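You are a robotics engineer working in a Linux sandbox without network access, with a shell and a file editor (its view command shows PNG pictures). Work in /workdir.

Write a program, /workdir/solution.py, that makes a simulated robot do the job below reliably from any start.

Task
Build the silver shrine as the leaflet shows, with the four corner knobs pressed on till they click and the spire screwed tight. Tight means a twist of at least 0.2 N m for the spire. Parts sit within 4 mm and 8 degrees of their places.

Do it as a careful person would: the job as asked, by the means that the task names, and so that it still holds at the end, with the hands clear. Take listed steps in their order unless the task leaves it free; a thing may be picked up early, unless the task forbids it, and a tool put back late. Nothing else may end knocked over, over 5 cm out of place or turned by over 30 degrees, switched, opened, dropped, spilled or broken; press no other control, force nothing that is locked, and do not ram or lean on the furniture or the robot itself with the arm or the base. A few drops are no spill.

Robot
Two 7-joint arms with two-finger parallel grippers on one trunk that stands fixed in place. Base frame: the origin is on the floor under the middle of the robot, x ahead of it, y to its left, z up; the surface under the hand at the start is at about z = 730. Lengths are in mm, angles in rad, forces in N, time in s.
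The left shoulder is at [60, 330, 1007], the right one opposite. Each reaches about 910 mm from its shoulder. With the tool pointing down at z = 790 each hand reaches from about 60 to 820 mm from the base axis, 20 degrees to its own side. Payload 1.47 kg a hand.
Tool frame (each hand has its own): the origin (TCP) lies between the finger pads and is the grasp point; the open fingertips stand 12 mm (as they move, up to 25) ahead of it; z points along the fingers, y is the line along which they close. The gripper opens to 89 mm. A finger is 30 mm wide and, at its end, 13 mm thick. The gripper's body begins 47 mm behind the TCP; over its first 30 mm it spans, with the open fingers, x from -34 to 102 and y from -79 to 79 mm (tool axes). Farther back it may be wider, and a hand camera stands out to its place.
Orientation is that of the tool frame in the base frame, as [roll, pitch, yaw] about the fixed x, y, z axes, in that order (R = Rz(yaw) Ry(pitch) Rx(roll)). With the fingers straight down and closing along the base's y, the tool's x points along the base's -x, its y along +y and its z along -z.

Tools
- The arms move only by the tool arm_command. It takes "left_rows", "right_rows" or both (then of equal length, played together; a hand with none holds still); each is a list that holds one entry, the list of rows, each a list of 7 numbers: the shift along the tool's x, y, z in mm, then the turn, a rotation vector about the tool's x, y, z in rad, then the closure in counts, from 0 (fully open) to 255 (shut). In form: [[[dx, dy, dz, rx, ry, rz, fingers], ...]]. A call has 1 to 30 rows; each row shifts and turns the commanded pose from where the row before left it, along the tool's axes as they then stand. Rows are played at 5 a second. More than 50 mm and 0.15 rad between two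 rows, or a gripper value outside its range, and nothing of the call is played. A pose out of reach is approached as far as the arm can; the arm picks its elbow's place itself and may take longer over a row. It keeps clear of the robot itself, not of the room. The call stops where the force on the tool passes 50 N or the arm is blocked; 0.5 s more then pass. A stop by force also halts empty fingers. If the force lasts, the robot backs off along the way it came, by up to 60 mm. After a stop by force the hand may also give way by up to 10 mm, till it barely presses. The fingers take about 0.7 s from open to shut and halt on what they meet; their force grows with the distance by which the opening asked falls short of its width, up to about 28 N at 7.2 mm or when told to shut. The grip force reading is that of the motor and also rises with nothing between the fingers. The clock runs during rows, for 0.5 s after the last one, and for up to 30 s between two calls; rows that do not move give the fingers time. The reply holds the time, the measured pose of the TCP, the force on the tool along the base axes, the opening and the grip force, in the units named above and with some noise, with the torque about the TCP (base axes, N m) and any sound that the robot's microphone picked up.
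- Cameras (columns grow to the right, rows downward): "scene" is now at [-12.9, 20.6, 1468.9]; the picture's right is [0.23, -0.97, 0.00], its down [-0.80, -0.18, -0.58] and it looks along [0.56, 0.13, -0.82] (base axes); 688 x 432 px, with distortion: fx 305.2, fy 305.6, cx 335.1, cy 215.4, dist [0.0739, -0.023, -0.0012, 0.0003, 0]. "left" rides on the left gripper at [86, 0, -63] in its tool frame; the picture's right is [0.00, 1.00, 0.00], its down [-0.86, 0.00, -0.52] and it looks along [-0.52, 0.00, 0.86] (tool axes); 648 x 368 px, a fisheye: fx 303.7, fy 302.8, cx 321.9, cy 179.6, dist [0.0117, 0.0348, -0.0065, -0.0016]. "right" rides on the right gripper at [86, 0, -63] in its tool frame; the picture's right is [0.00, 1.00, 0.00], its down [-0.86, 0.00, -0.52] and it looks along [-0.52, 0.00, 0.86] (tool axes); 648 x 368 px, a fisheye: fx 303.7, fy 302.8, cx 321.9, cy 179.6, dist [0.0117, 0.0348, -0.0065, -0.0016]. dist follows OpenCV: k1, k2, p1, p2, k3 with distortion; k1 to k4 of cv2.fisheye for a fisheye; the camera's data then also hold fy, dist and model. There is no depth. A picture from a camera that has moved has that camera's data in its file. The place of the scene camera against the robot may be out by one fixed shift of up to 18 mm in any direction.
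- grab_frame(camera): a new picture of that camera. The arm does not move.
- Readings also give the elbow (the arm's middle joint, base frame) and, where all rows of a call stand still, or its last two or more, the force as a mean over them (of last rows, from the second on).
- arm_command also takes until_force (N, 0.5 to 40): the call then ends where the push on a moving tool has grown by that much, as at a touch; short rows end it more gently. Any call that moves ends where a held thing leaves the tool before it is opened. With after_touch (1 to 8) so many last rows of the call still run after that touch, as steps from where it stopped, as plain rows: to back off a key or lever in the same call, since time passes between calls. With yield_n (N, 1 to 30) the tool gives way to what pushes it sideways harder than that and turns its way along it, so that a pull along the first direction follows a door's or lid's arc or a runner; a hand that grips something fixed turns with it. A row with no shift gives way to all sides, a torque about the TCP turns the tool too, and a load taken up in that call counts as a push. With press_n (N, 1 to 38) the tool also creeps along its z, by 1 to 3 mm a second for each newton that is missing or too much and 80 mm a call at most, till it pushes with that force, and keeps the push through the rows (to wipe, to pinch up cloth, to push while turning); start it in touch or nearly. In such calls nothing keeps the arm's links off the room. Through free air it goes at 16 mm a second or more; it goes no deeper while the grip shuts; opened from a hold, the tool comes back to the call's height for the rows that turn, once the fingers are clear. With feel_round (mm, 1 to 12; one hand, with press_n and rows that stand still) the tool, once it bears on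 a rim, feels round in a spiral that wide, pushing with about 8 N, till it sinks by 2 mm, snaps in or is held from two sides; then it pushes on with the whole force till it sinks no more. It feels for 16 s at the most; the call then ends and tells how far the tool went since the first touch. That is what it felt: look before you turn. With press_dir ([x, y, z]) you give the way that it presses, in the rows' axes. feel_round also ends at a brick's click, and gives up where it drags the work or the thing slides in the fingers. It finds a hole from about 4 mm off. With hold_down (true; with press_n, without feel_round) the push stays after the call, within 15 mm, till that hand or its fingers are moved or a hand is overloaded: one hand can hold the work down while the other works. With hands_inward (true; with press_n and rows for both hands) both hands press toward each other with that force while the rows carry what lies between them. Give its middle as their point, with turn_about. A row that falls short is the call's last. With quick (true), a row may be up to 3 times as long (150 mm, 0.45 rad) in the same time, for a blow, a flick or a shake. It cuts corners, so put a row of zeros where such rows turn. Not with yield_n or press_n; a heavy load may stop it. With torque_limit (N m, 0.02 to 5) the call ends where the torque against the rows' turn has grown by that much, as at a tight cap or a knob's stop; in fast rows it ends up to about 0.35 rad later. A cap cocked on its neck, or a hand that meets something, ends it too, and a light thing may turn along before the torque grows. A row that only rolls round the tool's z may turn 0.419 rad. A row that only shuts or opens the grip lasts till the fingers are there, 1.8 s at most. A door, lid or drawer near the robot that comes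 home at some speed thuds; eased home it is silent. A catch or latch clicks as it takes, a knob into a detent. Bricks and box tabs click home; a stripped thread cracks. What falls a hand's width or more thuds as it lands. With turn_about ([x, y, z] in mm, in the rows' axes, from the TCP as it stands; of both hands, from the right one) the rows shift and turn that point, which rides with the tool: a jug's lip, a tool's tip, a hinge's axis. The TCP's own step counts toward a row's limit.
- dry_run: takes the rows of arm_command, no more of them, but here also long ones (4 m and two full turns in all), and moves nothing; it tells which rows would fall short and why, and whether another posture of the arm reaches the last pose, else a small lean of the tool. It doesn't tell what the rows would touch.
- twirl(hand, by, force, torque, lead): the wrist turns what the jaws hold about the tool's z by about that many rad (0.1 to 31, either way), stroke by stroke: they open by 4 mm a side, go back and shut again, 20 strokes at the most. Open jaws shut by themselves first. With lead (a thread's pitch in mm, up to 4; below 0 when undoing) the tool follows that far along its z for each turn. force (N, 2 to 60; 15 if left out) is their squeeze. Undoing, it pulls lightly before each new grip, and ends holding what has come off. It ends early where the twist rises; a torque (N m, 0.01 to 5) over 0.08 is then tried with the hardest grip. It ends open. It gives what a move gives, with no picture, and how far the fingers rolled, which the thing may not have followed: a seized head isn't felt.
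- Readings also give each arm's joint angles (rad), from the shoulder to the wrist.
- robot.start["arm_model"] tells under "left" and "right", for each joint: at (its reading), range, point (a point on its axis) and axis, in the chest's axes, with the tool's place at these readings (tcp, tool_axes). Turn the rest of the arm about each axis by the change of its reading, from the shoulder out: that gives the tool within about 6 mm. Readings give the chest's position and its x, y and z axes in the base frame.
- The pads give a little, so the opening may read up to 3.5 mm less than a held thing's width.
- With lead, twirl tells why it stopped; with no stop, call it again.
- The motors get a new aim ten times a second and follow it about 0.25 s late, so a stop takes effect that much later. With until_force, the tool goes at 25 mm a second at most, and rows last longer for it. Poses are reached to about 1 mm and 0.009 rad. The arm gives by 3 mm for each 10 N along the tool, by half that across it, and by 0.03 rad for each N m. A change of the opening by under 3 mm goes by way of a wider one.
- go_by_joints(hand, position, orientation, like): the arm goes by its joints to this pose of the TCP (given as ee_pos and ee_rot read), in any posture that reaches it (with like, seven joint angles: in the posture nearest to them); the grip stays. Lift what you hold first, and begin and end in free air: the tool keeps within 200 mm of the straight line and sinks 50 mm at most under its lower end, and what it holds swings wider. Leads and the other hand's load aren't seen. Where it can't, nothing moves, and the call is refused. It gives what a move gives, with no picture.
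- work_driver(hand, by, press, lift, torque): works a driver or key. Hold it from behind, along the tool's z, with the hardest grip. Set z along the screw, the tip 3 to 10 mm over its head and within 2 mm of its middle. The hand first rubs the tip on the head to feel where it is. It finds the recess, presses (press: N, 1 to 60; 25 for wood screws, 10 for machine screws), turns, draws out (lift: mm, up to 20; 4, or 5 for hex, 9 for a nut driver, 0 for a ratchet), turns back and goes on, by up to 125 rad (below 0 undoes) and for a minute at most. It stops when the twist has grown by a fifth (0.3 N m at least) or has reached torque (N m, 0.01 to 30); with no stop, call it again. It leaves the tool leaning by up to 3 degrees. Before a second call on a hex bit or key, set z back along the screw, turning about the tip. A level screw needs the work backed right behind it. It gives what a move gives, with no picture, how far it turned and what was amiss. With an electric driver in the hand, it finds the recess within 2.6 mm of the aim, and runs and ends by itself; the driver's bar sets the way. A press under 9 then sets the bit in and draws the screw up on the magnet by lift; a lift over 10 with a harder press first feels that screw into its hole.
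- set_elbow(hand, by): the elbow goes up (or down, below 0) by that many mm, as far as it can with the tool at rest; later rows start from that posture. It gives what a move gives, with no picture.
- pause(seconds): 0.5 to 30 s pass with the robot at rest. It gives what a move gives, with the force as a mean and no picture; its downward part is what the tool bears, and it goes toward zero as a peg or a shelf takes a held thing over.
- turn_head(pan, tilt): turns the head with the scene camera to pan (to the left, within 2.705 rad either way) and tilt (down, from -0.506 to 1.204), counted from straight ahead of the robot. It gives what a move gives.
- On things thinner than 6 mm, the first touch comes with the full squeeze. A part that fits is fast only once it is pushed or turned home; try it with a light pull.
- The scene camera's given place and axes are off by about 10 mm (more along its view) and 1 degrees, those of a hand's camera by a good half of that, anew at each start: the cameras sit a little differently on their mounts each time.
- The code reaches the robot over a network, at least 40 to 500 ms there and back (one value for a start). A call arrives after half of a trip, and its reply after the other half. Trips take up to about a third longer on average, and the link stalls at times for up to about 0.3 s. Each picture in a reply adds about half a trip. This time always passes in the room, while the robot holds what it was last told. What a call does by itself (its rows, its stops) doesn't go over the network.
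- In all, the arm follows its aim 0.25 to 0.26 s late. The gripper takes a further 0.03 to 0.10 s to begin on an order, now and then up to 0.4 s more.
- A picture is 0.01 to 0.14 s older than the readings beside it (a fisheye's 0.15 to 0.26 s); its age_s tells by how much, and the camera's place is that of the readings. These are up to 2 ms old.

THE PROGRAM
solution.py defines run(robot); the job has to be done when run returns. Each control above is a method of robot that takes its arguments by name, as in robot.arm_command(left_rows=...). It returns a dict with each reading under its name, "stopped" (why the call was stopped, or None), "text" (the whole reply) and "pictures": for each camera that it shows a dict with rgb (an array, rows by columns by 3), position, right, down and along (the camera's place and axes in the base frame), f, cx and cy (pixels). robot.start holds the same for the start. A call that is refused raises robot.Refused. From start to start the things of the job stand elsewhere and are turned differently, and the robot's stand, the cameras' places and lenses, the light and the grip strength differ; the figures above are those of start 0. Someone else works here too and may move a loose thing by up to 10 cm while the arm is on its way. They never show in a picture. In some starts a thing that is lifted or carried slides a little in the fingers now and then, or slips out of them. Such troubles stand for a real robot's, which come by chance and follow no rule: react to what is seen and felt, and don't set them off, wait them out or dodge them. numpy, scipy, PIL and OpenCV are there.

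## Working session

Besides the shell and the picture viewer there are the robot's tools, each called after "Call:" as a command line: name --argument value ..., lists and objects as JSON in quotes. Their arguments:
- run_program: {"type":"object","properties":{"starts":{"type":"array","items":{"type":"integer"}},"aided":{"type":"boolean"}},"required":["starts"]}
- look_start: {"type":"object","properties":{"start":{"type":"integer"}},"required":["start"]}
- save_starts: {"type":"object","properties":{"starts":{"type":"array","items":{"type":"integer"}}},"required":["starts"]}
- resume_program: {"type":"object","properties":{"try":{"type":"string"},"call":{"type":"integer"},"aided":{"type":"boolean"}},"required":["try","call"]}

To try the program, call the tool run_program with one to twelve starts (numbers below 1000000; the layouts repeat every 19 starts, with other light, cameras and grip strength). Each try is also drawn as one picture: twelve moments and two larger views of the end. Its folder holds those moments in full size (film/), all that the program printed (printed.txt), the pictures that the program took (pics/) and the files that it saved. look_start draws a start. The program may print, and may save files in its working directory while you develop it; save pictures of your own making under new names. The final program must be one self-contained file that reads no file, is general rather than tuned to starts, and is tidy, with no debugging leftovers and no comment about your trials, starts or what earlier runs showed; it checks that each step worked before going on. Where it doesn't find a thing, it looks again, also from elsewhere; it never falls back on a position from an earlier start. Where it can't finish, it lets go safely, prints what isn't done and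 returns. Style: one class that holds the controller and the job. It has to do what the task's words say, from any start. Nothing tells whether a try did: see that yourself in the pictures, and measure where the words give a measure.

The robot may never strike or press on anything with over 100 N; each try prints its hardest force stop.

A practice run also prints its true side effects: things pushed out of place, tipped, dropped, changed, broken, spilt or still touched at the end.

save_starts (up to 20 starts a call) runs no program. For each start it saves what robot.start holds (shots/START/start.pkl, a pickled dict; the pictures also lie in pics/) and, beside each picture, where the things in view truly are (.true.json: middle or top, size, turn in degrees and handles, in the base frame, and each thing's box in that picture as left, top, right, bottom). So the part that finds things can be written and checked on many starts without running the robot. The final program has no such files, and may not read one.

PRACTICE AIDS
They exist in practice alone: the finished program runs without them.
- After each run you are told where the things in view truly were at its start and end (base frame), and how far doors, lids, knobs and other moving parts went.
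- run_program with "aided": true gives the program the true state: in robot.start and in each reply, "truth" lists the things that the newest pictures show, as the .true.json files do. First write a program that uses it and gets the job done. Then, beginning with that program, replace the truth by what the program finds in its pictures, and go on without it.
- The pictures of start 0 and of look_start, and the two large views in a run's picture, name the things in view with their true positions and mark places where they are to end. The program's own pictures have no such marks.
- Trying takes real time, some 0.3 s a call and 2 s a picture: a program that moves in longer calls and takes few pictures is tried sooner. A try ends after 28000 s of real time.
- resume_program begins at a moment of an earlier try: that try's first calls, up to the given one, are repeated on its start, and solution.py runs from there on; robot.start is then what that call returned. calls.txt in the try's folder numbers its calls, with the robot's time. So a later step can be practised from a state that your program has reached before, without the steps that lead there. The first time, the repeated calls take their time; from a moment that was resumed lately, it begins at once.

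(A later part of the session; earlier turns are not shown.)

```bash
cd /workdir; sed -n 1,590p final.py
```

```text
"""Builds the silver shrine of the leaflet with both arms and their hand cameras.

Lengths are in mm and angles in rad. A pose is a 4 x 4 matrix. A thing's own
frame has its origin in the middle of the face that it stands on, z upward.
"""
import functools
import itertools
from collections import Counter
from types import SimpleNamespace as Record

import cv2
import numpy as np
from numpy.linalg import inv, norm
from scipy.optimize import linear_sum_assignment
from scipy.spatial.transform import Rotation

UP = np.array([0.0, 0.0, 1.0])
SIDE = {"left": 1, "right": -1}
OTHER = {"left": "right", "right": "left"}
TABLE_Z = 730.0
MAT_Z = 745.0
PLATFORM_HEIGHT = 36.0
TRAY_HALF = np.array([370, 185])
TABLE = ((-420, -215), (750, 300))  # corners of the area where a part can lie, in the tray's frame
MAP_CORNER = np.array([50, -800])
MAP_SHAPE = (1000, 1650)
CAMERA = np.array([86.0, 0.0, -63.0])
GAZE = np.array([-0.5165, 0.0, 0.8563])
OVERHEAD = 0.54  # the pitch at which a hand's camera looks straight down
OPEN = 88.8
SPIRE_OPENING = 36
SPIRE_SHOULDER = 7.5  # height on the unscrewed spire that its shoulder, where fingertips hold best, comes down to
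FINGER = ((9, 8, 0), (15, 42, 8), (24, 52, 42))  # thickness, from and to how far behind the tip
QUARTER = np.pi / 2
LEANS = (0, 0.2, -0.2, 0.4, -0.4, 0.65, -0.65, 0.9, -0.9, 1.15, -1.15, 1.36, -1.36, QUARTER, -QUARTER)
MARGINS = ((12, 0), (7, 0.3), (4, 0.8), (2, 1.6), (0, 4))  # room around the hand, and its cost
LEVEL = (3, 3, 0.05, 0.001, 0.001, 0.04)  # how far a thing that stands level may shift and turn in a fit
# Tool poses over the platform: turn, pitch, height, shift ahead and aside.
CALIBRATION_POSES = ((2.4, 0, 210, 0, 0), (1.6, 0, 210, 90, 60), (0.8, 0.5, 210, -60, -60), (0, 0, 210, 90, -60),
                     (-0.8, 0.4, 210, 0, 60), (-1.6, 0, 210, 0, 0), (-2.4, 0, 210, 90, 0), (-2.4, 0, 125, 0, 0),
                     (-0.8, 0, 125, 20, 0), (0.8, 0, 125, 0, 0), (2.4, 0, 125, 20, 0))
TINTS = {"silver": (1, 0.98, 0.94), "gold": (1, 0.75, 0.26), "red": (1, 0.22, 0.27),
         "wood": (1, 0.8, 0.56), "blue": (0.5, 0.62, 1)}


# ---------------------------------------------------------------- geometry

def rot(vector):
    return cv2.Rodrigues(np.asarray(vector, float))[0]


def rotvec(matrix):
    return cv2.Rodrigues(np.array(matrix[:3, :3]))[0][:, 0]


def pose(position=(0, 0, 0), turn=0.0):
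    """Pose from a position and a yaw angle, a rotation vector or a rotation matrix."""
    result = np.eye(4)
    turn = turn * UP if np.ndim(turn) == 0 else np.asarray(turn)
    result[:3, :3] = rot(turn) if turn.ndim == 1 else turn
    result[:3, 3] = position
    return result


def twist(x):
    return pose(x[:3], x[3:6])


def apply(frame, points):
    return np.asarray(points, float) @ frame[:3, :3].T + frame[:3, 3]


def shifted(frame, vector):
    return pose(frame[:3, 3] + vector, frame[:3, :3])


def unit(vector):
    return vector / (norm(vector, axis=-1, keepdims=True) + 1e-12)


def bearing(vector):
    return np.arctan2(vector[1], vector[0])


def tilt(frame):
    return np.arccos(np.clip(frame[2, 2], -1, 1))


def near(first, second, distance, angle):
    return norm((first - second)[:3, 3]) < distance and norm(rotvec(inv(first) @ second)) < angle


def levelled(frame, z):
    return pose((*frame[:2, 3], z), bearing(frame[:, 0]))


def downward(position, heading, pitch=0.0):
    """Tool pose with the fingers down, the camera toward heading, pitched about the jaws' line."""
    return pose(position, rot(heading * UP) @ np.diag([1.0, -1, -1]) @ rot([0, pitch, 0]))


def fingertip(width):
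    """How far the fingertips stand ahead of the TCP at this opening."""
    return np.sqrt(54.3 ** 2 - ((width - 18) / 2) ** 2) - 29.1


def around(count, first=0.0):
    return first + np.arange(count) * 2 * np.pi / count


def ramp(x, low, high):
    return np.clip((x - low) / (high - low), 0, 1)


# ------------------------------------------------------------------ shapes

def rectangle(x, y, dx, dy, z=0.0):
    return np.array([(x + a * dx / 2, y + b * dy / 2, z)
                     for a, b in ((-1, -1), (1, -1), (1, 1), (-1, 1))])


def ring(x, y, radius, z=0.0, corners=20):
    angles = around(corners)
    return np.c_[x + radius * np.cos(angles), y + radius * np.sin(angles), np.full(corners, z)]


def box(x, y, dx, dy, low, high):
    return np.vstack([rectangle(x, y, dx, dy, low), rectangle(x, y, dx, dy, high)])


def turned(*profile):
    """Convex pieces of a round body, from (radius, height) pairs."""
    return [np.vstack([ring(0, 0, *a), ring(0, 0, *b)]) for a, b in zip(profile, profile[1:])]


def cut_out(*profile):
    """Convex pieces of an upright plate, from (half width, height) pairs."""
    return [np.vstack([rectangle(0, 0, 2 * a[0], 4, a[1]), rectangle(0, 0, 2 * b[0], 4, b[1])])
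            for a, b in zip(profile, profile[1:]) if b[1] > a[1]]


def rims(*polygons):
    """Points and tangents along the rims of holes."""
    samples = []
    for polygon in polygons:
        for a, b in zip(polygon, np.roll(polygon, -1, 0)):
            count = max(1, int(norm(b - a) / 2.5))
            samples += [np.r_[a + (b - a) * (i + 0.5) / count, unit(b - a)] for i in range(count)]
    return np.array(samples)


def shell(low, high, step):
    """Points on the faces of a box."""
    axes = [np.linspace(a, b, int(np.ceil((b - a) / step)) + 1) for a, b in zip(low, high)]
    points = np.stack(np.meshgrid(*axes), -1).reshape(-1, 3)
    return points[(np.isclose(points, low) | np.isclose(points, high)).any(1)]


def spread_out(points, count):
    """So many of the points, as far from each other as they can be."""
    chosen, distances = [], norm(points - points.mean(0), axis=1)
    for _ in range(count):
        chosen.append(points[distances.argmax()])
        distances = np.minimum(distances, norm(points - chosen[-1], axis=1))
    return np.array(chosen)


def finger_pieces(width):
    """The fingers and their links, in the tool frame."""
    tip = fingertip(width)
    return [box(0, side * (width + thick) / 2, 30, thick, tip - back, tip - front)
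            for side in (-1, 1) for thick, back, front in FINGER]


def hand_boxes(narrow, wide):
    """Boxes (two corners, a sampling step) that the hand fills while its opening goes from narrow to wide."""
    tip = fingertip(narrow)
    boxes = [((-34, -56, -77), (34, 56, -47), 6), ((-60, -60, -128), (40, 60, -77), 6),
             ((34, -25, -128), (106, 25, -47), 6), ((-55, -55, -260), (55, 55, -128), 12),
             ((-15, -wide / 2 - 34, -47), (15, wide / 2 + 34, min(tip - 52, -30)), 5)]
    for side, (thick, back, front) in itertools.product((-1, 1), FINGER):
        inner, outer = sorted((side * narrow / 2, side * (wide / 2 + thick)))
        boxes.append(((-15, inner, tip - back), (15, outer, tip - front), 3))
    return boxes


@functools.lru_cache(64)
def hand_points(narrow, wide):
    return np.vstack([shell(*b) for b in hand_boxes(narrow, wide)])


def in_hand(points, width, margin):
    """Whether any of these points, in a hand's tool frame, is within a margin of that hand."""
    return any(((points > np.array(low) - margin) & (points < np.array(high) + margin)).all(1).any()
               for low, high, _ in hand_boxes(width, min(width + 10, OPEN)))


def grip(width, height, lean, depth, headings, aside=0, cost=0.0, use="pass", roll=0.0):
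    """A way to grip a part on its axis at a height, the fingertips reaching depth beyond it.

    Its use is to "mount" the part, to "stand" it elsewhere or to "pass" it to the other hand.
    """
    local = downward(height * UP, 0, lean) @ pose((aside, 0, depth - fingertip(width)), roll)
    return Record(width=width, lean=lean, cost=cost, use=use, headings=headings,
                  tools=np.array([pose(turn=heading) @ local for heading in headings]))


def grips(width, height, lowest, headings, leans=LEANS, cost=0.0, use="mount"):
    """The grips at a height of a part that keep the fingers above its height lowest."""
    room, found = height - lowest, []
    for lean, depth in itertools.product(leans, sorted({room, 10, 7.5, 5, 2.5})):
        most = (room - depth * np.cos(lean)) / abs(np.sin(lean)) if lean else 27 * (depth <= room)
        insets = {min(most, inset) for inset in ((15, 21, 26, 9, 4) if not lean or abs(lean) > 0.8 else (15, 9))}
        for inset in sorted(i for i in insets if i >= 3 and depth <= max(room, width / 2)):
            weakness = 1.5 * max(0, 1 - depth / max(room, 7.5 * abs(np.sin(lean)))) + abs(15 - inset) / 12
            found.append(grip(width, height, lean, depth, headings, np.copysign(1, lean) * (15 - inset),
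                              cost + weakness, use))
    return found


def foot_grips(width, height):
    """The grips of a lying round part with the hand leaning over its foot."""
    return [grip(width, height, side * lean, depth, around(24), aside, 3 / depth + abs(aside) / 12)
            for side in (-1, 1) for lean in (1.9, 2.2, 2.5) for depth in (6, 3) for aside in (-8, 0, 8)]


def plate_grips(height, lowest, tab, ends=None):
    """The grips of a plate: by its faces at the top or at the tab, across the tab, and across its ends.

    ends holds the plate's width and the height at which it has it.
    """
    found = grips(4, height, lowest, around(2))
    found += [grip(4, -4, lean, 9, around(2)) for lean in (np.pi, 2.6, -2.6, 2.1, -2.1)]
    spans = [((tab, -3), side * (QUARTER + more), -15 * side) for side in (-1, 1) for more in (0, 0.4, -0.4, 0.8, -0.8)]
    spans += itertools.product([ends] if ends else [], around(16, -np.pi), (-10, 0, 10))
    return found + [grip(*span, lean, depth, around(2, QUARTER), aside, 5 / depth + abs(aside) / 20)
                    for span, lean, aside in spans for depth in (9, 5, 1.3)]


def touching(point, heading, lean, opening=0, roll=0.0):
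    """The tool pose at which the lower edge of the fingertips bears on a point."""
    frame = downward((0, 0, 0), heading, lean) @ pose(turn=roll)
    tips = apply(frame, np.vstack(finger_pieces(opening)))
    return shifted(frame, point - tips[tips[:, 2] < tips[:, 2].min() + 0.01].mean(0))


def approach(tool):
    """The steepest direction in which open fingers can leave a part."""
    return unit(UP - tool[2, 1] * tool[:3, 1])


def slant(tools):
    """A cost for how far tool poses are from pointing down."""
    angle = np.arccos(np.clip(-tools[..., 2, 2], -1, 1))
    return np.where(angle < 1.8, 3 * angle + angle ** 2, np.inf)


def mismatch(shape, turn):
    """A cost for mounting a part turned by this much about its axis."""
    return np.where(np.cos(turn * shape.turns) < 0.999, np.inf, 0.4 * (shape.turns == 2) * (np.cos(turn) < 0))


def kind(skins, turns=0, holds=(), entry=0.0, slack=5.0, holes=None, unseen=(), solid=None, reversible=False):
    """Describes a kind of thing.

    skins: its convex pieces by material; turns: how many turns about z look
    alike (0 if round); holds: its grips; entry: how far it sinks from first
    touch to its seat; slack: how far above its seat the hand may stop, as the
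    thing slides in the fingers; holes: rims that show in pictures; unseen:
    pieces that only count as obstacles; solid: pieces that stand for the whole
    thing as an obstacle; reversible: whether it is the same upside down.
    """
    pieces = solid or [p for skin in skins.values() for p in skin] + list(unseen)
    corners = np.vstack(pieces)
    low, high = corners.min(0), corners.max(0)
    points = np.vstack([shell(p.min(0), p.max(0), 12) for p in pieces]) if turns else corners[::2]
    return Record(skins=skins, turns=turns, grips=holds, entry=entry, slack=slack, holes=holes, pieces=pieces,
                  points=points, middle=(low + high) / 2, size=high - low, material=next(iter(skins)),
                  stands=low[2] == 0, reversible=reversible)


def attitudes(shape):
    """Turns that cover the ways in which a loose part may lie."""
    count = int(np.clip(0.4 * shape.size.max(), 16, 48))
    if shape.turns == 2 and not shape.stands:
        return [pose(turn=yaw) @ pose(turn=(lean, 0, 0)) @ pose(turn=(0, spin, 0))
                for lean, yaws in zip(np.linspace(0, QUARTER, 6), (np.arange(12) * np.pi / 12,
                                                                  *map(around, (20, 18, 14, 8, 1))))
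                for yaw in yaws for spin in around(count)]
    leanings = [(lean, 0) for lean in np.linspace(0, np.pi, 21 if shape.turns else 9)]
    if shape.turns == 2:
        leanings = list(itertools.product((0, 0.25), around(count) / 2))
    return [pose(turn=yaw) @ pose(turn=(lean, 0, 0)) @ pose(turn=spin) for lean, spin in leanings
            for yaw in around(max(1, int(count * np.sin(lean))))]


BALL = unit(shell((-1, -1, -1), (1, 1, 1), 0.5))
CORNERS = [(-75, 52), (75, 52), (-75, -52), (75, -52)]
LEAFLET_LEAN = pose(turn=(-0.5, 0, 0))
KINDS = {
    "trunk": kind({"none": [box(60, 330, 150, 150, 0, 1060), box(60, -330, 150, 150, 0, 1060),
                            box(0, 0, 110, 180, 0, 1500)]}),
    "tray": kind(
        {"blue": [rectangle(0, 0, 728, 358)],
         "wood": [box(45, 130, 80, 26, 0, 20), box(-215, 80, 40, 40, 0, 16), box(-53, 105, 28, 86, 0, 14),
                  box(237.5, 120, 205, 32, 0, 20), box(240, 20, 200, 24, 0, 20),
                  box(240, -60, 200, 24, 0, 19)]},
        turns=1, unseen=[box(0, 0, 740, 370, -15, 0), box(-605, 0, 400, 900, -15, 17),
                         box(-645, 0, 400, 900, -15, 80)]),
    "leaflet": kind(
        {"silver": [apply(LEAFLET_LEAN, box(0, 0, 424, 0, 0, 320))]}, turns=1,
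        solid=[apply(LEAFLET_LEAN, box(0, 0, 424, 4, z, z + 8)) for z in range(0, 320, 8)]),
    "platform": kind(
        {"silver": [box(0, 0, 190, 150, -24, 0)]}, turns=1,
        holes=rims(rectangle(0, 0, 190, 150), *[rectangle(x, y, 13.4, 13.4) for x, y in CORNERS],
                   rectangle(-75, 0, 7.4, 33.2), rectangle(75, 0, 7.4, 33.2), rectangle(0, 52, 53.2, 7.4),
                   ring(0, 8, 7.6), ring(-36, -42, 5.9), ring(36, -42, 5.9)),
        unseen=[box(0, -86, 70, 22, -36, -12)]),
    "arch": kind(
        {"red": cut_out((48, 3), (48, 42), (45, 58), (34, 73), (15, 84)),
         "silver": cut_out((25, -15), (25, 0), (52, 0), (52, 42), (49, 48), (49.5, 56), (47, 61), (40.5, 66),
                           (39, 72), (35, 77), (26, 81), (21, 86), (16, 88), (0, 90))},
        turns=2, entry=15, holds=plate_grips(62, 50, 50)),
    "seat": kind(
        {"gold": turned((6, -12), (6, 0), (26.5, 0), (26.5, 3), (23.5, 12.5), (26.2, 17), (28, 26))},
        entry=12, holes=rims(ring(0, 0, 23.3, 26)),
        holds=grips(56, 14, 2, around(24)) + [grip(53, 1.5, lean, 9, around(24)) for lean in (np.pi, 2.6, -2.6)]),
    "cushion": kind(
        {"red": turned((19.7, 0), (22.5, 3), (22.5, 14.5), (19.7, 18))}, reversible=True,
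        entry=6, slack=10,
        holds=grips(45, 13.5, 8.5, around(24)) + grips(45, 11, 1.5, around(24), use="stand")
        + [grip(18, 9, QUARTER, depth, around(24), roll=roll) for depth in (0, -10) for roll in (QUARTER, -QUARTER)]),
    "vase": kind(
        {"silver": turned((4, -10), (4, 0), (8.5, 0), (9, 3), (11, 11), (10, 19), (6, 23), (9.5, 31))},
        entry=10, holds=grips(21, 11, 3, around(24)) + grips(20.5, 17, 2, around(24), LEANS[5:], 0.5)
        + [grip(width, z, -QUARTER, 7, around(24), 12) for width, z in ((18, 1.5), (20.5, 7.5))]
        + foot_grips(21, 11)),
    "railing": kind(
        {"silver": cut_out((15, -14), (15, 0), (39, 0), (39, 26), (35, 29))},
        turns=2, entry=14, holds=plate_grips(18, 8, 30, (78, 13))),
    "pillar": kind(
        {"silver": [box(0, 0, 10, 10, -15, 0), box(0, 0, 19, 19, 0, 13), box(0, 0, 19, 19, 97, 105)]
         + turned((8, 13), (10, 20), (10, 26), (7, 33), (7, 88), (9, 97)),
         "gold": turned((2.75, 105), (2.75, 125))},
        turns=4, entry=15,
        holds=grips(19, 101, 88, around(4), LEANS[:7])
        + [grip(14, 62, lean, depth, around(4), use="mount") for lean, depth in ((QUARTER, 7), (1.36, 5), (-1.36, 5))]
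        + [grip(width, z, lean, depth, around(24), cost=abs(z - 55) / 30 + (depth < 7))
           for width, z in ((19, -2), (20, 23), (14, 48), (14, 60), (14, 73), (19, 110))
           for lean, depth in ((-QUARTER, 7), (QUARTER, 7), (-1.1, 7), (-2.05, 7), (-1.1, 1), (2.05, 1))]),
    "canopy": kind(
        {"silver": [box(0, 0, 180, 134, 0, 12)], "gold": turned((3, 36), (3, 86))},
        turns=2, entry=20, holds=grips(48, 28, 19, around(24), LEANS[:7]),
        holes=rims(rectangle(0, 0, 180, 134, 12), *[ring(x, y, 4, 12, 12) for x, y in CORNERS],
                   rectangle(0, -52, 33.2, 7.4, 12), rectangle(0, 52, 33.2, 7.4, 12)),
        unseen=turned((30, 12), (24, 18), (24, 36))),
    "knob": kind(
        {"gold": turned((9, 0), (9, 11.5), (5.5, 12.5), (8.2, 17), (4.3, 21.5), (0, 30))},
        entry=8, slack=3.5,
        holds=grips(18, 7, 2, around(24)) + grips(16.4, 17, 13, around(24), cost=1, use="stand")
        + foot_grips(18, 6)),
    "gable": kind(
        {"gold": cut_out((15, -12), (15, 0), (40, 0), (40, 7), (32, 12), (27.5, 19), (18, 22), (0, 37))},
        turns=2, entry=12, holds=plate_grips(21, 12, 30, (80, 3.5))),
    "dome": kind(
        {"silver": turned((23.5, 0), (23.5, 3), (26.5, 6), (28.5, 12), (27.4, 18), (24.5, 23), (19, 30),
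                          (11.5, 36), (11.5, 42))},
        entry=50,
        holds=grips(56, 12, 4, around(24)) + [grip(56, 12, lean, 8, around(24)) for lean in (np.pi, -2.5, -2.0)]),
    "spire": kind(
        {"gold": turned((12.8, 0), (12.8, 13), (7.5, 14.5), (10.5, 17), (11.5, 21), (10.5, 24),
                        (7, 27.5), (4, 31), (3, 37), (0, 42.5))},
        entry=2, slack=12,
        holds=[grip(25.5, 7, 0, 5, around(24), use="mount")] + grips(25.5, 9, 1.5, around(24), use="stand")
        + grips(23, 21, 16, around(24), cost=1, use="stand") + foot_grips(25.5, 7)),
}

# Where parts stand in the tray's racks, and how many lie loose.
RACKS = {
    "arch": [pose((45, 130, 20))],
    "seat": [pose((-215, 80, 16))],
    "vase": [pose((-53, y, 14)) for y in (78, 132)],
    "railing": [pose((x, -60, 19)) for x in (185, 295)],
    "pillar": [pose((x, 120, 20)) for x in (155, 210, 265, 320)],
    "gable": [pose((x, 20, 20)) for x in (185, 295)],
}
LOOSE = {"canopy": 1, "cushion": 1, "dome": 1, "spire": 1, "knob": 4}

# The leaflet's steps: the kind of part, the thing that it goes on and its places there.
STEPS = [
    ("arch", "platform", [pose((0, 52, 0))]),
    ("seat", "platform", [pose((0, 8, 0))]),
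    ("cushion", "platform", [pose((0, 8, 20))]),
    ("vase", "platform", [pose((x, -42, 0)) for x in (-36, 36)]),
    ("railing", "platform", [pose((x, 0, 0), np.pi / 2) for x in (-75, 75)]),
    ("pillar", "platform", [pose((x, y, 0)) for x, y in CORNERS]),
    ("canopy", "platform", [pose((0, 0, 105))]),
    ("knob", "canopy", [pose((x, y, 12)) for x, y in CORNERS]),
    ("gable", "canopy", [pose((0, y, 12)) for y in (52, -52)]),
    ("dome", "canopy", [pose((0, 0, 36))]),
    ("spire", "canopy", [pose((0, 0, 84))]),
]


# ---------------------------------------------------------------- pictures

def project(lens, points):
    """Pixels of points given in a fisheye camera's frame."""
    fx, fy, cx, cy, k1, k2, k3, k4 = lens.tolist()
    x, y, z = np.moveaxis(points, -1, 0)
    radius = np.sqrt(x * x + y * y) + 1e-9
    angle = np.arctan2(radius, z)
    t = np.minimum(angle * angle, 2.5)
    scale = angle * (1 + t * (k1 + t * (k2 + t * (k3 + t * k4)))) / radius
    return np.stack([fx * scale * x + cx, fy * scale * y + cy], -1)


def sample(image, pixels):
    """Values of an 8-bit image, from 0 to 1, at a two-dimensional array of pixels."""
    return cv2.remap(image, pixels.astype(np.float32), None, cv2.INTER_LINEAR) / np.float32(255)


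def read_picture(picture, hand):
    """Turns a hand camera's picture into masks of the materials and of what the fingers leave clear."""
    smooth = cv2.GaussianBlur(picture["rgb"].astype(np.float32), (0, 0), 0.6)
    logs, bright = np.log(smooth + 2), smooth.max(-1)
    red, blue = logs[..., 0] - logs[..., 1], logs[..., 2] - logs[..., 1]
    mat = (blue > 0.3) & (red < 0) & (bright > 35)
    if mat.sum() > 2000:
        red = red - np.clip(np.median(red[mat]) + 0.24, -0.15, 0.15)
        blue = blue - np.clip(np.median(blue[mat]) - 0.48, -0.15, 0.15)
    dark = (bright < 52) & (abs(blue) < 0.3) & (abs(red) < 0.25)
    dark[:170] = False
    labels = cv2.connectedComponents(cv2.morphologyEx(np.uint8(dark), cv2.MORPH_OPEN, np.ones((5, 5))))[1]
    rows, columns = np.indices(dark.shape)
    hidden = (labels > 0) & np.isin(labels, labels[-4])
    hidden |= np.hypot(columns - picture["cx"], rows - picture["cy"]) > 330
    masks = {"clear": 1 - cv2.dilate(np.uint8(hidden), np.ones((5, 5))),
             "blue": ramp(blue - red, 0.25, 0.5),
             "wood": ramp(red - blue, 0.0, 0.4),
             "gold": ramp(-blue, 0.55, 0.8) * ramp(red, 0.7, 0.5),
             "red": ramp(red, 0.6, 0.9),
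             "silver": ramp(abs(red - blue - 0.07), 0.4, 0.22) * ramp(bright, 25, 50),
             "glare": ramp(smooth[..., :2].min(-1), 215, 235)}
    u, _, vt = np.linalg.svd(np.array([picture["right"], picture["down"], picture["along"]], float).T)
    return Record(hand=hand, rgb=np.ascontiguousarray(picture["rgb"], np.uint8),
                  masks={name: np.uint8(255 * mask) for name, mask in masks.items()},
                  edges={}, given=pose(picture["position"], u @ vt),
                  lens=np.array([picture["f"], picture["fy"], picture["cx"], picture["cy"],
                                 *picture["dist"][:4]]))


def outline(pieces, seen):
    """Points and tangents of the outline of convex pieces whose pose before the camera is seen."""
    facing = pose(turn=np.cross(unit(apply(seen, pieces[0].mean(0))), UP)) @ seen
    samples, sides = [], []
    for piece in pieces:
        local = apply(facing, piece)
        flat = 300 * local[:, :2] / np.maximum(local[:, 2:], 5)
        i = cv2.convexHull(np.float32(flat), returnPoints=False)[:, 0]
        j = np.append(i[1:], i[0])
        edge, run = flat[j] - flat[i], piece[j] - piece[i]
        length = norm(edge, axis=1) + 1e-9
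        normal = edge[:, ::-1] * (1, -1) / length[:, None]
        sides.append(np.column_stack([normal, -(normal * flat[i]).sum(1)]))
        ends = np.cumsum(length)
        along = np.arange(1.25, ends[-1], max(2.5, ends[-1] / 800))
        k = np.searchsorted(ends, along)
        share = (1 - (ends[k] - along) / length[k])[:, None]
        samples.append(np.column_stack([piece[i][k] + share * run[k], unit(run)[k],
                                        flat[i][k] + share * edge[k] + 0.4 * normal[k], np.ones(len(k))]))
    samples = np.vstack(samples)
    firsts = np.cumsum([0] + [len(s) for s in sides[:-1]])
    outside = np.maximum.reduceat(samples[:, 6:] @ np.vstack(sides).T, firsts, axis=1).min(1) > 0
    return samples[outside, :6]


def crossings(view, seen, samples):
    """The pixels of an outline's samples, and its tangents and outward normals there."""
    pixels = project(view.lens, apply(seen, samples[:, :3]))
    tangent = unit(project(view.lens, apply(seen, samples[:, :3] + 0.1 * samples[:, 3:])) - pixels)
    return pixels, tangent, tangent[:, ::-1] * (1, -1)


def find_edges(view, seen, samples, material, spread):
    """Looks across each sample for the picture's edge.

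    Returns the samples' pixels and normals, and each edge's offset, strength and visibility.
    """
    pixels, tangent, normal = crossings(view, seen, samples)
    steps = 0.5 * np.arange(-int(5 * spread) - 5, int(5 * spread) + 6)
    at = pixels[:, None] + normal[:, None] * steps[:, None]
    colour = sum(sample(view.rgb, at + k * tangent[:, None]) for k in (-1, 0, 1)) / 3
    change = colour[:, 4:-2] - colour[:, 2:-4] + 0.3 * (colour[:, 5:-1] - colour[:, 1:-5])
    gate = 0.3
    if material:
        tint = unit(np.array(TINTS[material]))
        change = change - 0.7 * (change @ tint)[..., None] * tint
        mask = sample(view.masks[material], at)
        if material == "gold":
            mask = np.maximum(mask, sample(view.masks["glare"], at))
        gate = 0.12 + np.clip(mask[:, :-6] - mask[:, 6:], 0, 1)
    change, steps = norm(change, axis=-1), steps[3:-3]
    strength = gate * change / (change + 0.15 * colour.mean((1, 2))[:, None] + 0.016)
    strength[:, 1:-1] *= (change[:, 1:-1] >= change[:, :-2]) & (change[:, 1:-1] > change[:, 2:])
    strength[:, [0, -1]] = 0
    best = np.clip((strength * np.exp(-0.5 * (steps / spread) ** 2)).argmax(1), 1, len(steps) - 2)
    each = np.arange(len(best))
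    before, peak, after = (change[each, best + k] for k in (-1, 0, 1))
    offset = steps[best] + 0.25 * np.clip((before - after) / np.minimum(before - 2 * peak + after, -1e-9), -1, 1)
    return pixels, normal, offset, strength[each, best], sample(view.masks["clear"], at).min(1) > 0.9


def edge_maps(view, material):
    """For each of 16 outward directions, how near each pixel is to an edge of the material."""
    if material in view.edges:
        return view.edges[material]
    colour = cv2.GaussianBlur(view.rgb.astype(np.float32) / 255, (0, 0), 0.9)
    mask = np.maximum(view.masks[material], view.masks["glare"] * (material == "gold"))
    grid = np.stack(np.indices(mask.shape)[::-1], -1)
    tint = unit(np.float32(TINTS[material]))
    slopes = [cv2.Sobel(colour, -1, dx, 1 - dx) / 5 for dx in (1, 0)]
    slopes = [slope - 0.7 * (slope @ tint)[..., None] * tint for slope in slopes]
    maps = []
    for normal in np.float32(ring(0, 0, 1, corners=16)[:, :2]):
        change = norm(slopes[0] * normal[0] + slopes[1] * normal[1], axis=-1)
        inside, outside = sample(mask, grid - 2 * normal), sample(mask, grid + 2 * normal)
        gate = 0.3 * inside + 0.7 * np.maximum(inside - outside, 0)
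        strength = gate * change / (change + 0.15 * colour.mean(-1) + 0.016)
        maps.append(cv2.blur(cv2.dilate(strength, np.ones((3, 3))), (3, 3)))
    view.edges[material] = np.uint8(250 * np.array(maps))
    return view.edges[material]


def match(edges, lens, spots, points, normals):
    """How well an outline, put at each spot before the camera, lies on the edge maps of its normals' directions."""
    pixels = project(lens, np.moveaxis(np.float32(spots.T)[..., None] + np.float32(points.T)[:, None], 0, -1))
    count, height, width = edges.shape
    pixels[..., 1] = pixels[..., 1].clip(0, height - 1) + np.rint(normals * count / (2 * np.pi)) % count * height
    return sample(edges.reshape(-1, width), pixels).mean(1) if len(points) else np.zeros(len(spots))


def changes(view, earlier):
    """A mask of what differs from an earlier view that was taken from almost the same pose."""
    grid = np.stack(np.indices(view.rgb.shape[:2])[::-1], -1)
    flat = (grid - view.lens[2:4]) / view.lens[:2]
    angle = norm(flat, axis=-1, keepdims=True)
    points = 280 * np.concatenate([unit(flat) * np.sin(angle), np.cos(angle)], -1)
    grid = grid + project(view.lens, apply(inv(earlier.given) @ view.given, points)) - project(view.lens, points)
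    old, new = (np.log(cv2.GaussianBlur(image, (0, 0), 1) + 0.08)
                for image in (sample(earlier.rgb, grid), view.rgb / np.float32(255)))
    change = ramp(norm(new - old - np.median(new - old, (0, 1)), axis=-1), 0.18, 0.4)
    change = np.uint8(255 * change * sample(earlier.masks["clear"], grid))
    return cv2.morphologyEx(change, cv2.MORPH_OPEN, np.ones((4, 4)))


def cell_of(points):
    cells = np.clip(np.rint(points[..., :2] - MAP_CORNER).astype(int), 0, np.array(MAP_SHAPE) - 1)
    return cells[..., 0], cells[..., 1]


def heights(relief, points):
    """The relief's height under each point."""
    return relief[cell_of(points)]


def resting(relief, spots, points):
    """The spots, raised or lowered till a body with these points about each rests on the relief."""
    rows, columns = cell_of(spots)
    cells = (rows * MAP_SHAPE[1] + columns)[:, None] + np.rint(points[:, :2]).astype(int) @ (MAP_SHAPE[1], 1)
    return np.c_[spots[:, :2], (relief.take(cells, mode="clip") - np.float32(points[:, 2])).max(1)]


def above(relief, points):
    return (points[:, 2] > heights(relief, points)).all()


def in_sight(relief, points, eye):
    """Which points the relief leaves in sight of the eye."""
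    rays = points[:, None] + unit(eye - points)[:, None] * np.arange(3, 180, 3.0)[:, None]
    return (rays[..., 2] > heights(relief, rays) - 1.5).all(1)


def widened(relief, margin):
    square = round(0.45 * margin)
    return cv2.dilate(cv2.dilate(relief, np.ones((2 * square + 1,) * 2)),
                      cv2.getStructuringElement(cv2.MORPH_CROSS, (3, 3)), iterations=margin - square)


class ShrineBuilder:
```

```bash
cd /workdir; sed -n 590,1060p final.py
```

```text
class ShrineBuilder:
    """Moves the arms, keeps a model of the table from the hand cameras and builds the shrine."""

    def __init__(self, robot):
        self.robot = robot
        self.state = dict(robot.start)
        self.arms = robot.start["arm_model"]
        self.chest = pose(robot.start["chest position"], np.array(robot.start["chest axes"]).T)
        self.opening = {hand: OPEN for hand in SIDE}
        self.mounts = {hand: np.eye(4) for hand in SIDE}
        self.offsets = {hand: np.zeros(3) for hand in SIDE}
        self.held = {hand: None for hand in SIDE}
        self.parked = {hand: False for hand in SIDE}
        self.calibrated = False
        self.tight = False
        self.clicks = 0
        self.attempts = Counter()
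        self.things = []
        self.postures = {}
        self.snags = []
        self.recent = []
        self.blanks = []

    # ------------------------------------------------------------------ arms

    def command(self, tool, **arguments):
        """Calls one of the robot's tools and notes what it tells; returns why it stopped, if it did."""
        try:
            reply = getattr(self.robot, tool)(**arguments)
        except self.robot.Refused:
            if tool != "pause":
                self.command("pause", seconds=0.5)
            raise
        self.state.update(reply)
        heard, stopped = str(reply.get("heard")), reply.get("stopped")
        self.clicks += heard.count("snap") - heard.count("pop")
        for hand, part in self.held.items():
            if part and f"({hand} hand): the held thing left" in str(stopped):
                part.slipped = True
        return stopped

    def tcp(self, hand):
        return pose(self.state[hand + "_ee_pos"] + self.offsets[hand],
                    Rotation.from_euler("xyz", self.state[hand + "_ee_rot"]).as_matrix())

    def joints(self, hand):
        return np.array(self.state[hand + "_joint angles"])

    def width(self, hand):
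        return self.state[hand + "_width"]

    def shoulder(self, hand):
        return apply(self.chest, self.arms[hand]["point"][0])

    def nearest(self, point):
        return min(SIDE, key=lambda hand: norm(point - self.shoulder(hand)))

    def outward(self, hand, point):
        """The heading from the shoulder toward a point."""
        return bearing(point - self.shoulder(hand))

    def forward(self, hand, angles):
        """The tool's pose, and a point on and the axis of each joint, at these angles."""
        arm = self.arms[hand]
        turn, shift, points, axes = self.chest[:3, :3], self.chest[:3, 3], [], []
        for point, axis, angle in zip(np.array(arm["point"]), unit(np.array(arm["axis"])), angles - arm["at"]):
            points.append(turn @ point + shift)
            axes.append(turn @ axis)
            turn = turn @ rot(axis * angle)
            shift = points[-1] - turn @ point
        return pose(turn @ arm["tcp"] + shift, turn @ np.array(arm["tool_axes"]).T), np.array(points), np.array(axes)

    def posture(self, hand, goal):
        """Joint angles, with the elbow up, that reach a tool pose; None if there are none."""
        wrist = apply(goal, (0, 0, -250))
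        if norm(wrist - self.shoulder(hand)) > 740:
            return None
        low, high = np.array(self.arms[hand]["range"]).T
        outward = self.outward(hand, wrist)
        roll = (outward - bearing(goal[:, 1]) + np.pi / 2) % (2 * np.pi) - np.pi
        angles = np.array([-SIDE[hand] * outward, 0, 0, 1.9, 0, 1.2, -SIDE[hand] * np.clip(roll, -2.7, 2.7)])
        upright = np.array([0, 0, 0.02, 0, 0, 0, 0])
        for _ in range(30):
            tool, points, axes = self.forward(hand, angles)
            error = np.concatenate([(goal - tool)[:3, 3] / 200, rotvec(goal[:3, :3] @ tool[:3, :3].T)])
            excess = angles - np.clip(angles, low + 0.3, high - 0.3)
            system = np.vstack([np.cross(axes, tool[:3, 3] - points).T / 200, axes.T,
                                np.diag(upright), 0.1 * np.diag(excess != 0), 0.02 * np.eye(7)])
            wanted = np.concatenate([error, -upright * angles, -0.1 * excess, np.zeros(7)])
            step = np.linalg.solve(system.T @ system, system.T @ wanted)
            angles = angles + step * min(1, 0.4 / (abs(step).max() + 1e-12))
            if abs(step).max() < 3e-3:
                break
        inside = (angles > low + 0.12).all() and (angles < high - 0.12).all() and angles[3] > 0.45
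        return angles if inside and norm(error) < 0.008 else None

    def arm_points(self, hand, angles):
        """Points around the wrist and the forearm."""
        points = self.forward(hand, angles)[1]
        middles = np.array([points[4], points[6], (points[3] + points[4]) / 2, points[3]])
        return (middles[:, None] + 65 * BALL).reshape(-1, 3)

    def row(self, hand, motion=(0, 0, 0, 0, 0, 0)):
        return [*map(float, motion), float(np.clip((OPEN - self.opening[hand]) / 0.349, 0, 255))]

    def play(self, hand, rows, **options):
        self.parked[hand] = False
        for first in range(0, len(rows), 30):
            stopped = self.command("arm_command", **{hand + "_rows": [rows[first:first + 30]]}, **options)
            if stopped:
                return stopped
        return None

    def line(self, hand, goal, step=35, **options):
        """Moves the tool straight to a pose; returns why it stopped short, if it did."""
        now = self.tcp(hand)
        shift, turn = (goal - now)[:3, 3], rotvec(inv(now) @ goal)
        count = int(np.ceil(max(1, norm(shift) / step, norm(turn) / 0.14)))
        return self.play(hand, [self.row(hand, np.r_[shift @ now[:3, :3] @ rot(turn * i / count), turn] / count)
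                                for i in range(count)], **options)

    def trim(self, hand, goal, tolerance=0.5):
        """Takes out what a move has left between the tool and its goal; False if much of it stays."""
        for _ in range(4):
            if near(self.tcp(hand), goal, tolerance, 0.008) or self.line(hand, goal, until_force=8):
                break
        return near(self.tcp(hand), goal, 3, 0.05)

    def jaws(self, hand, opening):
        self.opening[hand] = min(opening, OPEN)
        self.play(hand, [self.row(hand)])
        self.command("pause", seconds=0.5)

    def holds(self, hand):
        """Whether the fingers are still on the part that they took."""
        part = self.held[hand]
        return self.width(hand) > 2 and not (part.slipped and abs(self.width(hand) - part.width) > 2.5)

    def body(self, hand):
        """Points on the hand and on what it holds, in the tool frame."""
        part = self.held[hand]
        points = hand_points(self.width(hand) if part else 18, min(self.width(hand), OPEN))[::3]
        return np.vstack([points, apply(part.hold, part.kind.points)]) if part else points

    def raised(self, hand, frame, level):
        """The pose at that height above a frame, drawn toward the shoulder as far as reach needs."""
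        inward = unit((self.shoulder(hand) - frame[:3, 3]) * (1, 1, 0))
        for pull in range(0, 180, 20):
            higher = shifted(frame, pull * inward + (level - frame[2, 3]) * UP)
            angles = self.posture(hand, higher)
            if angles is not None:
                return higher, angles
        return None, None

    def route(self, hand, goal):
        """The lowest way to a goal that goes up, across by the joints and down; None if none is clear."""
        now, body, relief = self.tcp(hand), self.body(hand), self.relief()
        wide, close = np.maximum(widened(relief, 20) + 22, MAT_Z + 48), widened(relief, 1)
        for level in max(now[2, 3], goal[2, 3]) + np.arange(0, 330, 30):
            out, first = (now, self.joints(hand)) if level < now[2, 3] + 1 else self.raised(hand, now, level)
            back, last = self.raised(hand, goal, level)
            if out is None or back is None:
                continue
            across = [first + share * (last - first) for share in np.linspace(0, 1, 25)]
            slanted = [shifted(a, share * (b - a)[:3, 3]) for a, b in ((now, out), (goal, back))
                       for share in np.linspace(0.1, 1, 10) if norm((b - a)[:2, 3]) > 1]
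            if (all(above(wide, apply(self.forward(hand, angles)[0], body)) for angles in across)
                    and all(above(relief, self.arm_points(hand, angles)) for angles in across)
                    and all(above(close, apply(frame, body)) for frame in slanted)):
                return out, back, last
        return None

    def travel(self, hand, goal):
        """Takes the hand from free air to a pose in free air, clear of all known things."""
        for detour in (None, self.middle_pose(hand), self.rest_pose(hand)):
            if detour is not None:
                self.follow(hand, detour)
            if self.follow(hand, goal):
                return
        self.snags.append((hand, goal))
        raise RuntimeError(f"the {hand} hand finds no way")

    def follow(self, hand, goal):
        way = self.route(hand, goal)
        if way is None:
            return False
        out, back, angles = way
        stopped = norm((out - self.tcp(hand))[:3, 3]) > 2 and self.line(hand, out)
        if not stopped:
            self.parked[hand] = False
            try:
                stopped = self.command("go_by_joints", hand=hand, like=angles.tolist(),
                                       position=(back[:3, 3] - self.offsets[hand]).tolist(),
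                                       orientation=Rotation.from_matrix(back[:3, :3]).as_euler("xyz").tolist())
            except self.robot.Refused:
                return False
        if not stopped and norm((goal - back)[:3, 3]) > 2:
            stopped = self.line(hand, goal, step=20)
        if stopped:
            raise RuntimeError(f"the {hand} hand was stopped on its way: {stopped}")
        if self.held[hand] and not self.holds(hand):
            raise RuntimeError(f"the {self.held[hand].name} slipped out")
        return True

    def rest_pose(self, hand):
        return downward((330, SIDE[hand] * 500, 1100), -SIDE[hand] * np.pi / 2)

    def middle_pose(self, hand):
        return downward((430, SIDE[hand] * 250, 1140), 0)

    def park(self, hand):
        if not self.parked[hand]:
            self.travel(hand, self.rest_pose(hand))
            self.parked[hand] = True

    # ------------------------------------------------------------- the model

    def add(self, name, where, state, carrier=None):
        thing = Record(name=name, kind=KINDS[name], pose=where, state=state, carrier=carrier)
        self.things.append(thing)
        return thing

    def named(self, name, *states):
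        return [t for t in self.things if t.name == name and (not states or t.state in states)]

    def update(self, thing, where):
        """Gives a thing a new pose; what it carries goes along."""
        change = where @ inv(thing.pose)
        thing.pose = where
        for other in self.things:
            if other.carrier is thing:
                self.update(other, change @ other.pose)

    def centre(self, thing):
        return apply(thing.pose, thing.kind.middle)

    def deck(self):
        """The plate that is uppermost on the shrine."""
        return (self.named("canopy", "mounted") or [self.platform])[0]

    def relief(self, *without):
        """Height map of the table with all known things on it but these."""
        relief = np.full(MAP_SHAPE, TABLE_Z, np.float32)
        pieces = [apply(t.pose, piece) for t in self.things for piece in t.kind.pieces
                  if t.state not in ("held", "lost") and not any(t is w for w in without)]
        for piece in sorted(pieces, key=lambda p: p[:, 2].max()):
            corners = np.int32(np.rint(16 * (piece[:, :2] - MAP_CORNER)[:, ::-1]))
            cv2.fillConvexPoly(relief, cv2.convexHull(corners), float(piece[:, 2].max()), shift=4)
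        return relief

    # ---------------------------------------------------------------- seeing

    def eye(self, view):
        """The camera's true pose for a picture."""
        return shifted(view.given, self.offsets[view.hand]) @ self.mounts[view.hand]

    def masked(self, view, pieces, grow):
        """A copy of a view in which these pieces, given in the base frame, count as not seen."""
        cover, before = np.zeros(view.rgb.shape[:2], np.uint8), inv(self.eye(view))
        for piece in pieces:
            points = apply(before, (piece[:, None] + piece[None, ::max(1, len(piece) // 8)]).reshape(-1, 3) / 2)
            points = np.vstack([points, apply(before, piece)])
            if points[:, 2].max() > 0:
                cv2.fillConvexPoly(cover, cv2.convexHull(np.int32(project(view.lens, points))), 255)
        clear = np.minimum(view.masks["clear"], 255 - cv2.dilate(cover, np.ones((2 * grow + 1,) * 2)))
        return Record(**{**vars(view), "masks": {**view.masks, "clear": clear}})

    def votes(self, views, material, points):
        """For a two-dimensional array of points, the share of the views that show the material there."""
        total, count = 0, 0
        for view in views:
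            pixels = project(view.lens, np.float32(apply(inv(self.eye(view)), points)))
            clear = sample(view.masks["clear"], pixels)
            total, count = total + clear * sample(view.masks[material], pixels), count + clear
        return np.float32(total / np.maximum(count, 1.5))

    def fit(self, shape, views, seen_by, sigma, spreads, relief=None):
        """Fits the numbers x so that the shape, at seen_by(x, view), lies on the pictures' edges.

        sigma is how far each number is expected to be from zero, spreads how
        many pixels from the shape an edge is looked for in each round. The
        score tells how well the edges bear the fit out: in all, in each view,
        and in the direction in which they do so least.
        """
        count, sigma = len(sigma), np.array(sigma, float)
        x = np.zeros(count + len(views))
        for spread in spreads:
            rows, total = [np.zeros((0, len(x) + 4))], 0
            for index, view in enumerate(views):
                seen = seen_by(x[:count] * sigma, view)
                nudged = np.array([seen_by((x[:count] + 1e-3 * e) * sigma, view) for e in np.eye(count)])
                parts = [(material, outline(pieces, seen)) for material, pieces in shape.skins.items()]
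                if shape.holes is not None and spread < 4:
                    parts.append((None, shape.holes))
                for material, samples in parts:
                    total += len(samples)
                    if relief is not None:
                        eye = self.eye(view)
                        samples = samples[in_sight(relief, apply(eye @ seen, samples[:, :3]), eye[:3, 3])]
                    if not len(samples):
                        continue
                    pixels, normal, offset, strength, visible = find_edges(view, seen, samples, material, spread)
                    moved = samples[:, :3] @ nudged[:, :3, :3].transpose(0, 2, 1) + nudged[:, None, :3, 3]
                    slopes = np.zeros((len(samples), len(x)))
                    slopes[:, :count] = 1e3 * ((project(view.lens, moved) - pixels) * normal).sum(-1).T
                    slopes[:, count + index] = 0.7 if material else 0
                    offset = offset - slopes[:, count:] @ x[count:]
                    rows.append(np.column_stack([slopes, offset, strength, bearing(normal.T),
                                                 np.full(len(offset), index)])[visible])
            rows = np.vstack(rows)
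            slopes, (offset, strength, direction, source) = rows[:, :-4], rows[:, -4:].T
            step = np.zeros(len(x))
            for _ in range(5):
                weight = strength / (1 + ((offset - slopes @ step) / (0.4 * spread)) ** 2)
                normal_matrix = slopes.T @ (slopes * weight[:, None]) + np.eye(len(x))
                step = np.linalg.solve(normal_matrix, slopes.T @ (weight * offset) - x)
            x += step
        support = strength * np.exp(-0.5 * ((offset - slopes @ step) / 0.8) ** 2)
        facing, members = np.cos(direction[:, None] - around(6) / 2) ** 6, [source == i for i in range(len(views))]
        weakest = sum(m.mean() * (support[m] @ facing[m] / (facing[m].sum(0) + 1)).min() for m in members if m.any())
        return Record(x=x[:count] * sigma, score=support.sum() / max(len(support), 0.3 * total, 1), weakest=weakest,
                      scores=[support[m].mean() if m.sum() > 20 else np.nan for m in members])

    def refine(self, shape, guess, views, sigma, spreads=(6, 4, 2.5, 1.5, 1.2), relief=None, axes=np.eye(4)):
        """Fits a pose near the guess; sigma holds the shifts along and the turns about the axes."""
        pivot = pose(apply(guess, shape.middle), axes[:3, :3])
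        local = inv(pivot) @ guess
        before = {id(view): inv(self.eye(view)) @ pivot for view in views}
        result = self.fit(shape, views, lambda x, view: before[id(view)] @ twist(x) @ local, sigma, spreads, relief)
        result.pose = pivot @ twist(result.x) @ local
        return result

    def best_views(self, views, point, count, relief=None):
        """The views that show a point from nearest and from the most different sides."""
        offers = []
        for view in views:
            eye = self.eye(view)
            circle = project(view.lens, apply(inv(eye), point + ring(0, 0, 15)))
            if sample(view.masks["clear"], circle[None]).mean() > 0.8 and (
                    relief is None or in_sight(relief, point[None], eye[:3, 3])[0]):
                offers.append((view, eye[:3, 3] - point))
        chosen = []
        while offers and len(chosen) < count:
            worth = [min([norm(unit(ray) - unit(c[1])) for c in chosen] + [0.6]) / norm(ray) for _, ray in offers]
            chosen.append(offers.pop(np.argmax(worth)))
        return [view for view, _ in chosen]

    def scan(self, name, views, z, allowed=lambda point: True):
        """Poses, the likeliest first, where a map at height z shows the kind's main rectangle."""
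        shape, step = KINDS[name], 5
        corner = shape.skins[shape.material][0].max(0)
        x, y = np.mgrid[150:850:step, -550:700:step]
        votes = self.votes(views, shape.material, np.stack([x, y, np.full(x.shape, z)], -1))
        reach = int(norm(corner[:2]) + 20) // step
        u, v = step * np.mgrid[-reach:reach + 1, -reach:reach + 1]
        yaws, responses = np.arange(0, np.pi, 12 / norm(corner)), []
        for yaw in yaws:
            beyond = np.maximum(abs(u * np.cos(yaw) + v * np.sin(yaw)) - corner[0],
                                abs(v * np.cos(yaw) - u * np.sin(yaw)) - corner[1])
            inner, outer = beyond < 0, (beyond > 5) & (beyond < 22)
            responses.append(cv2.filter2D(votes, -1, np.float32(inner / inner.sum() - outer / outer.sum()),
                                          borderType=cv2.BORDER_CONSTANT))
        response, yaw = np.max(responses, 0), yaws[np.argmax(responses, 0)]
        peaks = np.argwhere((response == cv2.dilate(response, np.ones((21, 21)))) & (response > 0.25))
        peaks = [(i, j) for i, j in peaks if allowed(np.array([x[i, j], y[i, j], z]))]
        return [pose((x[i, j], y[i, j], z - corner[2]), yaw[i, j] + flip)
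                for i, j in sorted(peaks, key=lambda p: -response[p[0], p[1]])[:3]
                for flip in (0, np.pi)[:3 - shape.turns]]

    def spots(self, shape, views, mask, known):
        """Points, the likeliest first, where the views' masks agree on a lump that is none of the known pieces."""
        step = 3
        grid = np.meshgrid(*[np.arange(low - 60, high, step) for low, high in zip(*TABLE)])
        x, y, _ = np.moveaxis(apply(self.tray.pose, np.stack([*grid, 0 * grid[0]], -1)), -1, 0)
        floor, size = heights(self.relief(), np.stack([x, y], -1)), min(np.median(shape.size), 45) / step
        floor = cv2.erode(floor, np.ones((3, 3)))
        views = [self.masked(view, known, 3) for view in views]
        levels, responses = np.arange(TABLE_Z + 8, self.deck().pose[2, 3] + 80, 7), []
        for z in levels:
            votes = self.votes(views, mask, np.stack([x, y, np.full(x.shape, z)], -1))
            lump = cv2.GaussianBlur(votes, (0, 0), size / 4) - 0.7 * cv2.GaussianBlur(votes, (0, 0), size)
            responses.append(lump * (z > floor + 1) * (z < floor + max(36, 0.7 * shape.size.max())))
        response, z = np.max(responses, 0), levels[np.argmax(responses, 0)]
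        response = np.float32(response * (response > 0.12))
        if shape.size.max() > 60:
            response = cv2.GaussianBlur(response ** 4, (0, 0), shape.size.max() / (5 * step)) ** 0.25
        peaks = np.argwhere((response == cv2.dilate(response, np.ones((7, 7)))) & (response > 0.05))
        points = [np.array([x[i, j], y[i, j], z[i, j]]) for i, j in sorted(peaks, key=lambda p: -response[p[0], p[1]])]
        return sorted(filter(self.on_table, points), key=self.doubts)

    def doubts(self, point):
        """How often a part has been looked for near this point in vain."""
        return sum(norm((point - blank)[:2]) < 25 for blank in self.blanks)

    def recognise(self, shape, point, reach, views, relief):
        """Poses, the likeliest first, in which a part that rests near a point matches the pictures' edges."""
        grid = np.mgrid[-reach:reach:3.0, -reach:reach:3.0, :1].reshape(3, -1).T
        grid = point + grid[norm(grid, axis=1) < reach]
        maps = [edge_maps(view, shape.material) * (view.masks["clear"] > 0) for view in views]
        befores, props, outlines, offers = [inv(self.eye(view)) for view in views], spread_out(shape.points, 40), {}, []
        for attitude in attitudes(shape):
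            centred, stencils = attitude @ pose(-shape.middle), []
            for view, before in zip(views, befores):
                seen = before @ shifted(centred, point)
                side = tuple(np.rint(5 * unit(seen[:3, 3] @ seen[:3, :3] + shape.middle)))
                if side not in outlines:
                    samples = outline(shape.skins[shape.material], seen)
                    outlines[side] = samples[::len(samples) // 48 + 1]
                stencils.append((apply(centred, outlines[side][:, :3]) @ before[:3, :3].T,
                                 bearing(crossings(view, seen, outlines[side])[2].T)))
            spots = resting(relief, grid, apply(centred, props))
            for stride, keep in ((3, 30), (1, 1)):
                score = sum(match(edges, view.lens, apply(before, spots), points[::stride], normals[::stride])
                            for edges, view, before, (points, normals) in zip(maps, views, befores, stencils))
                spots = spots[np.argsort(-score)[:keep]]
            offers.append((score.max(), shifted(centred, spots[0])))
        return [where for _, where in sorted(offers, key=lambda offer: -offer[0])]

    def fit_with_mounts(self, shape, guess, views, spreads, apart=0.0):
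        """Fits a level thing's place with the errors of the cameras' mounts and of the arms against each other."""
        def errors(x, hand):
            return SIDE[hand] * np.r_[x[4:6], 0], self.mounts[hand] @ twist(x[6:12] if hand == "left" else x[12:])

        def seen_by(x, view):
            offset, mount = errors(x, view.hand)
            return inv(shifted(view.given, offset) @ mount) @ guess @ pose(x[:3], x[3])

        sigma = [10, 10, 0.1, 0.05, apart, apart] + 2 * [5, 5, 5, 0.006, 0.006, 0.006]
        result = self.fit(shape, views, seen_by, sigma, spreads)
        result.pose = guess @ pose(result.x[:3], result.x[3])
        result.offsets, result.mounts = ({hand: errors(result.x, hand)[i] for hand in SIDE} for i in (0, 1))
        return result

    # --------------------------------------------------------------- finding

    def photograph(self, hand, shown=None):
        """A new picture, in which the fingers and what they hold count as not seen, but for the part shown."""
        self.command("pause", seconds=0.5)
        self.command("grab_frame", camera=hand)
        view = read_picture(self.state["pictures"][hand], hand)
        view.tools = {h: self.tcp(h) for h in SIDE}
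        view.hands = [apply(self.tcp(h), piece) for h in SIDE for piece in finger_pieces(min(self.width(h), OPEN))]
        view.hands += [apply(self.tcp(h) @ part.hold, piece) for h, part in self.held.items()
                       if part and part is not shown for piece in part.kind.pieces]
        return self.masked(view, view.hands, 4) if self.calibrated else view

    def viewpoint(self, hand, point, heading, distance, pitch):
        """A tool pose, clear and in reach, whose camera sees the point from about that side and distance."""
        body, relief = self.body(hand), self.relief()
        wide, mark = widened(relief, 20) + 25, np.r_[point[:2], max(point[2], heights(relief, point))]
        options = itertools.product((0, 0.3, -0.3, 0.6, -0.6, 1.0, -1.0), (0, 0.35, -0.3, 0.65), (0, 40, 80, 140, 200))
        for turn, lean, more in sorted(options, key=lambda o: abs(o[0]) + abs(o[1]) * (1 + 4 * pitch) + o[2] / 150):
            frame = downward(point, heading + turn, pitch + lean) @ pose(-CAMERA - (distance + more) * GAZE)
            if (above(wide, apply(frame, body)) and in_sight(relief, mark[None], apply(frame, CAMERA))[0]
                    and self.strain(hand, frame, relief) < np.inf):
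                return frame
        return None

    def look_at(self, hand, point, turns, distance, pitch=0.0):
        """Pictures of a point from several sides, which are counted from the side away from the shoulder."""
        self.park(OTHER[hand])
        if self.held[hand] is None and self.opening[hand] < 70:
            self.jaws(hand, 70)
        views = []
        for turn in turns:
            frame = self.viewpoint(hand, point, self.outward(hand, point) + turn, distance, pitch)
            if frame is not None and self.follow(hand, frame):
                views.append(self.photograph(hand))
        if self.held[hand] is None:
            self.recent += views
        return views
```

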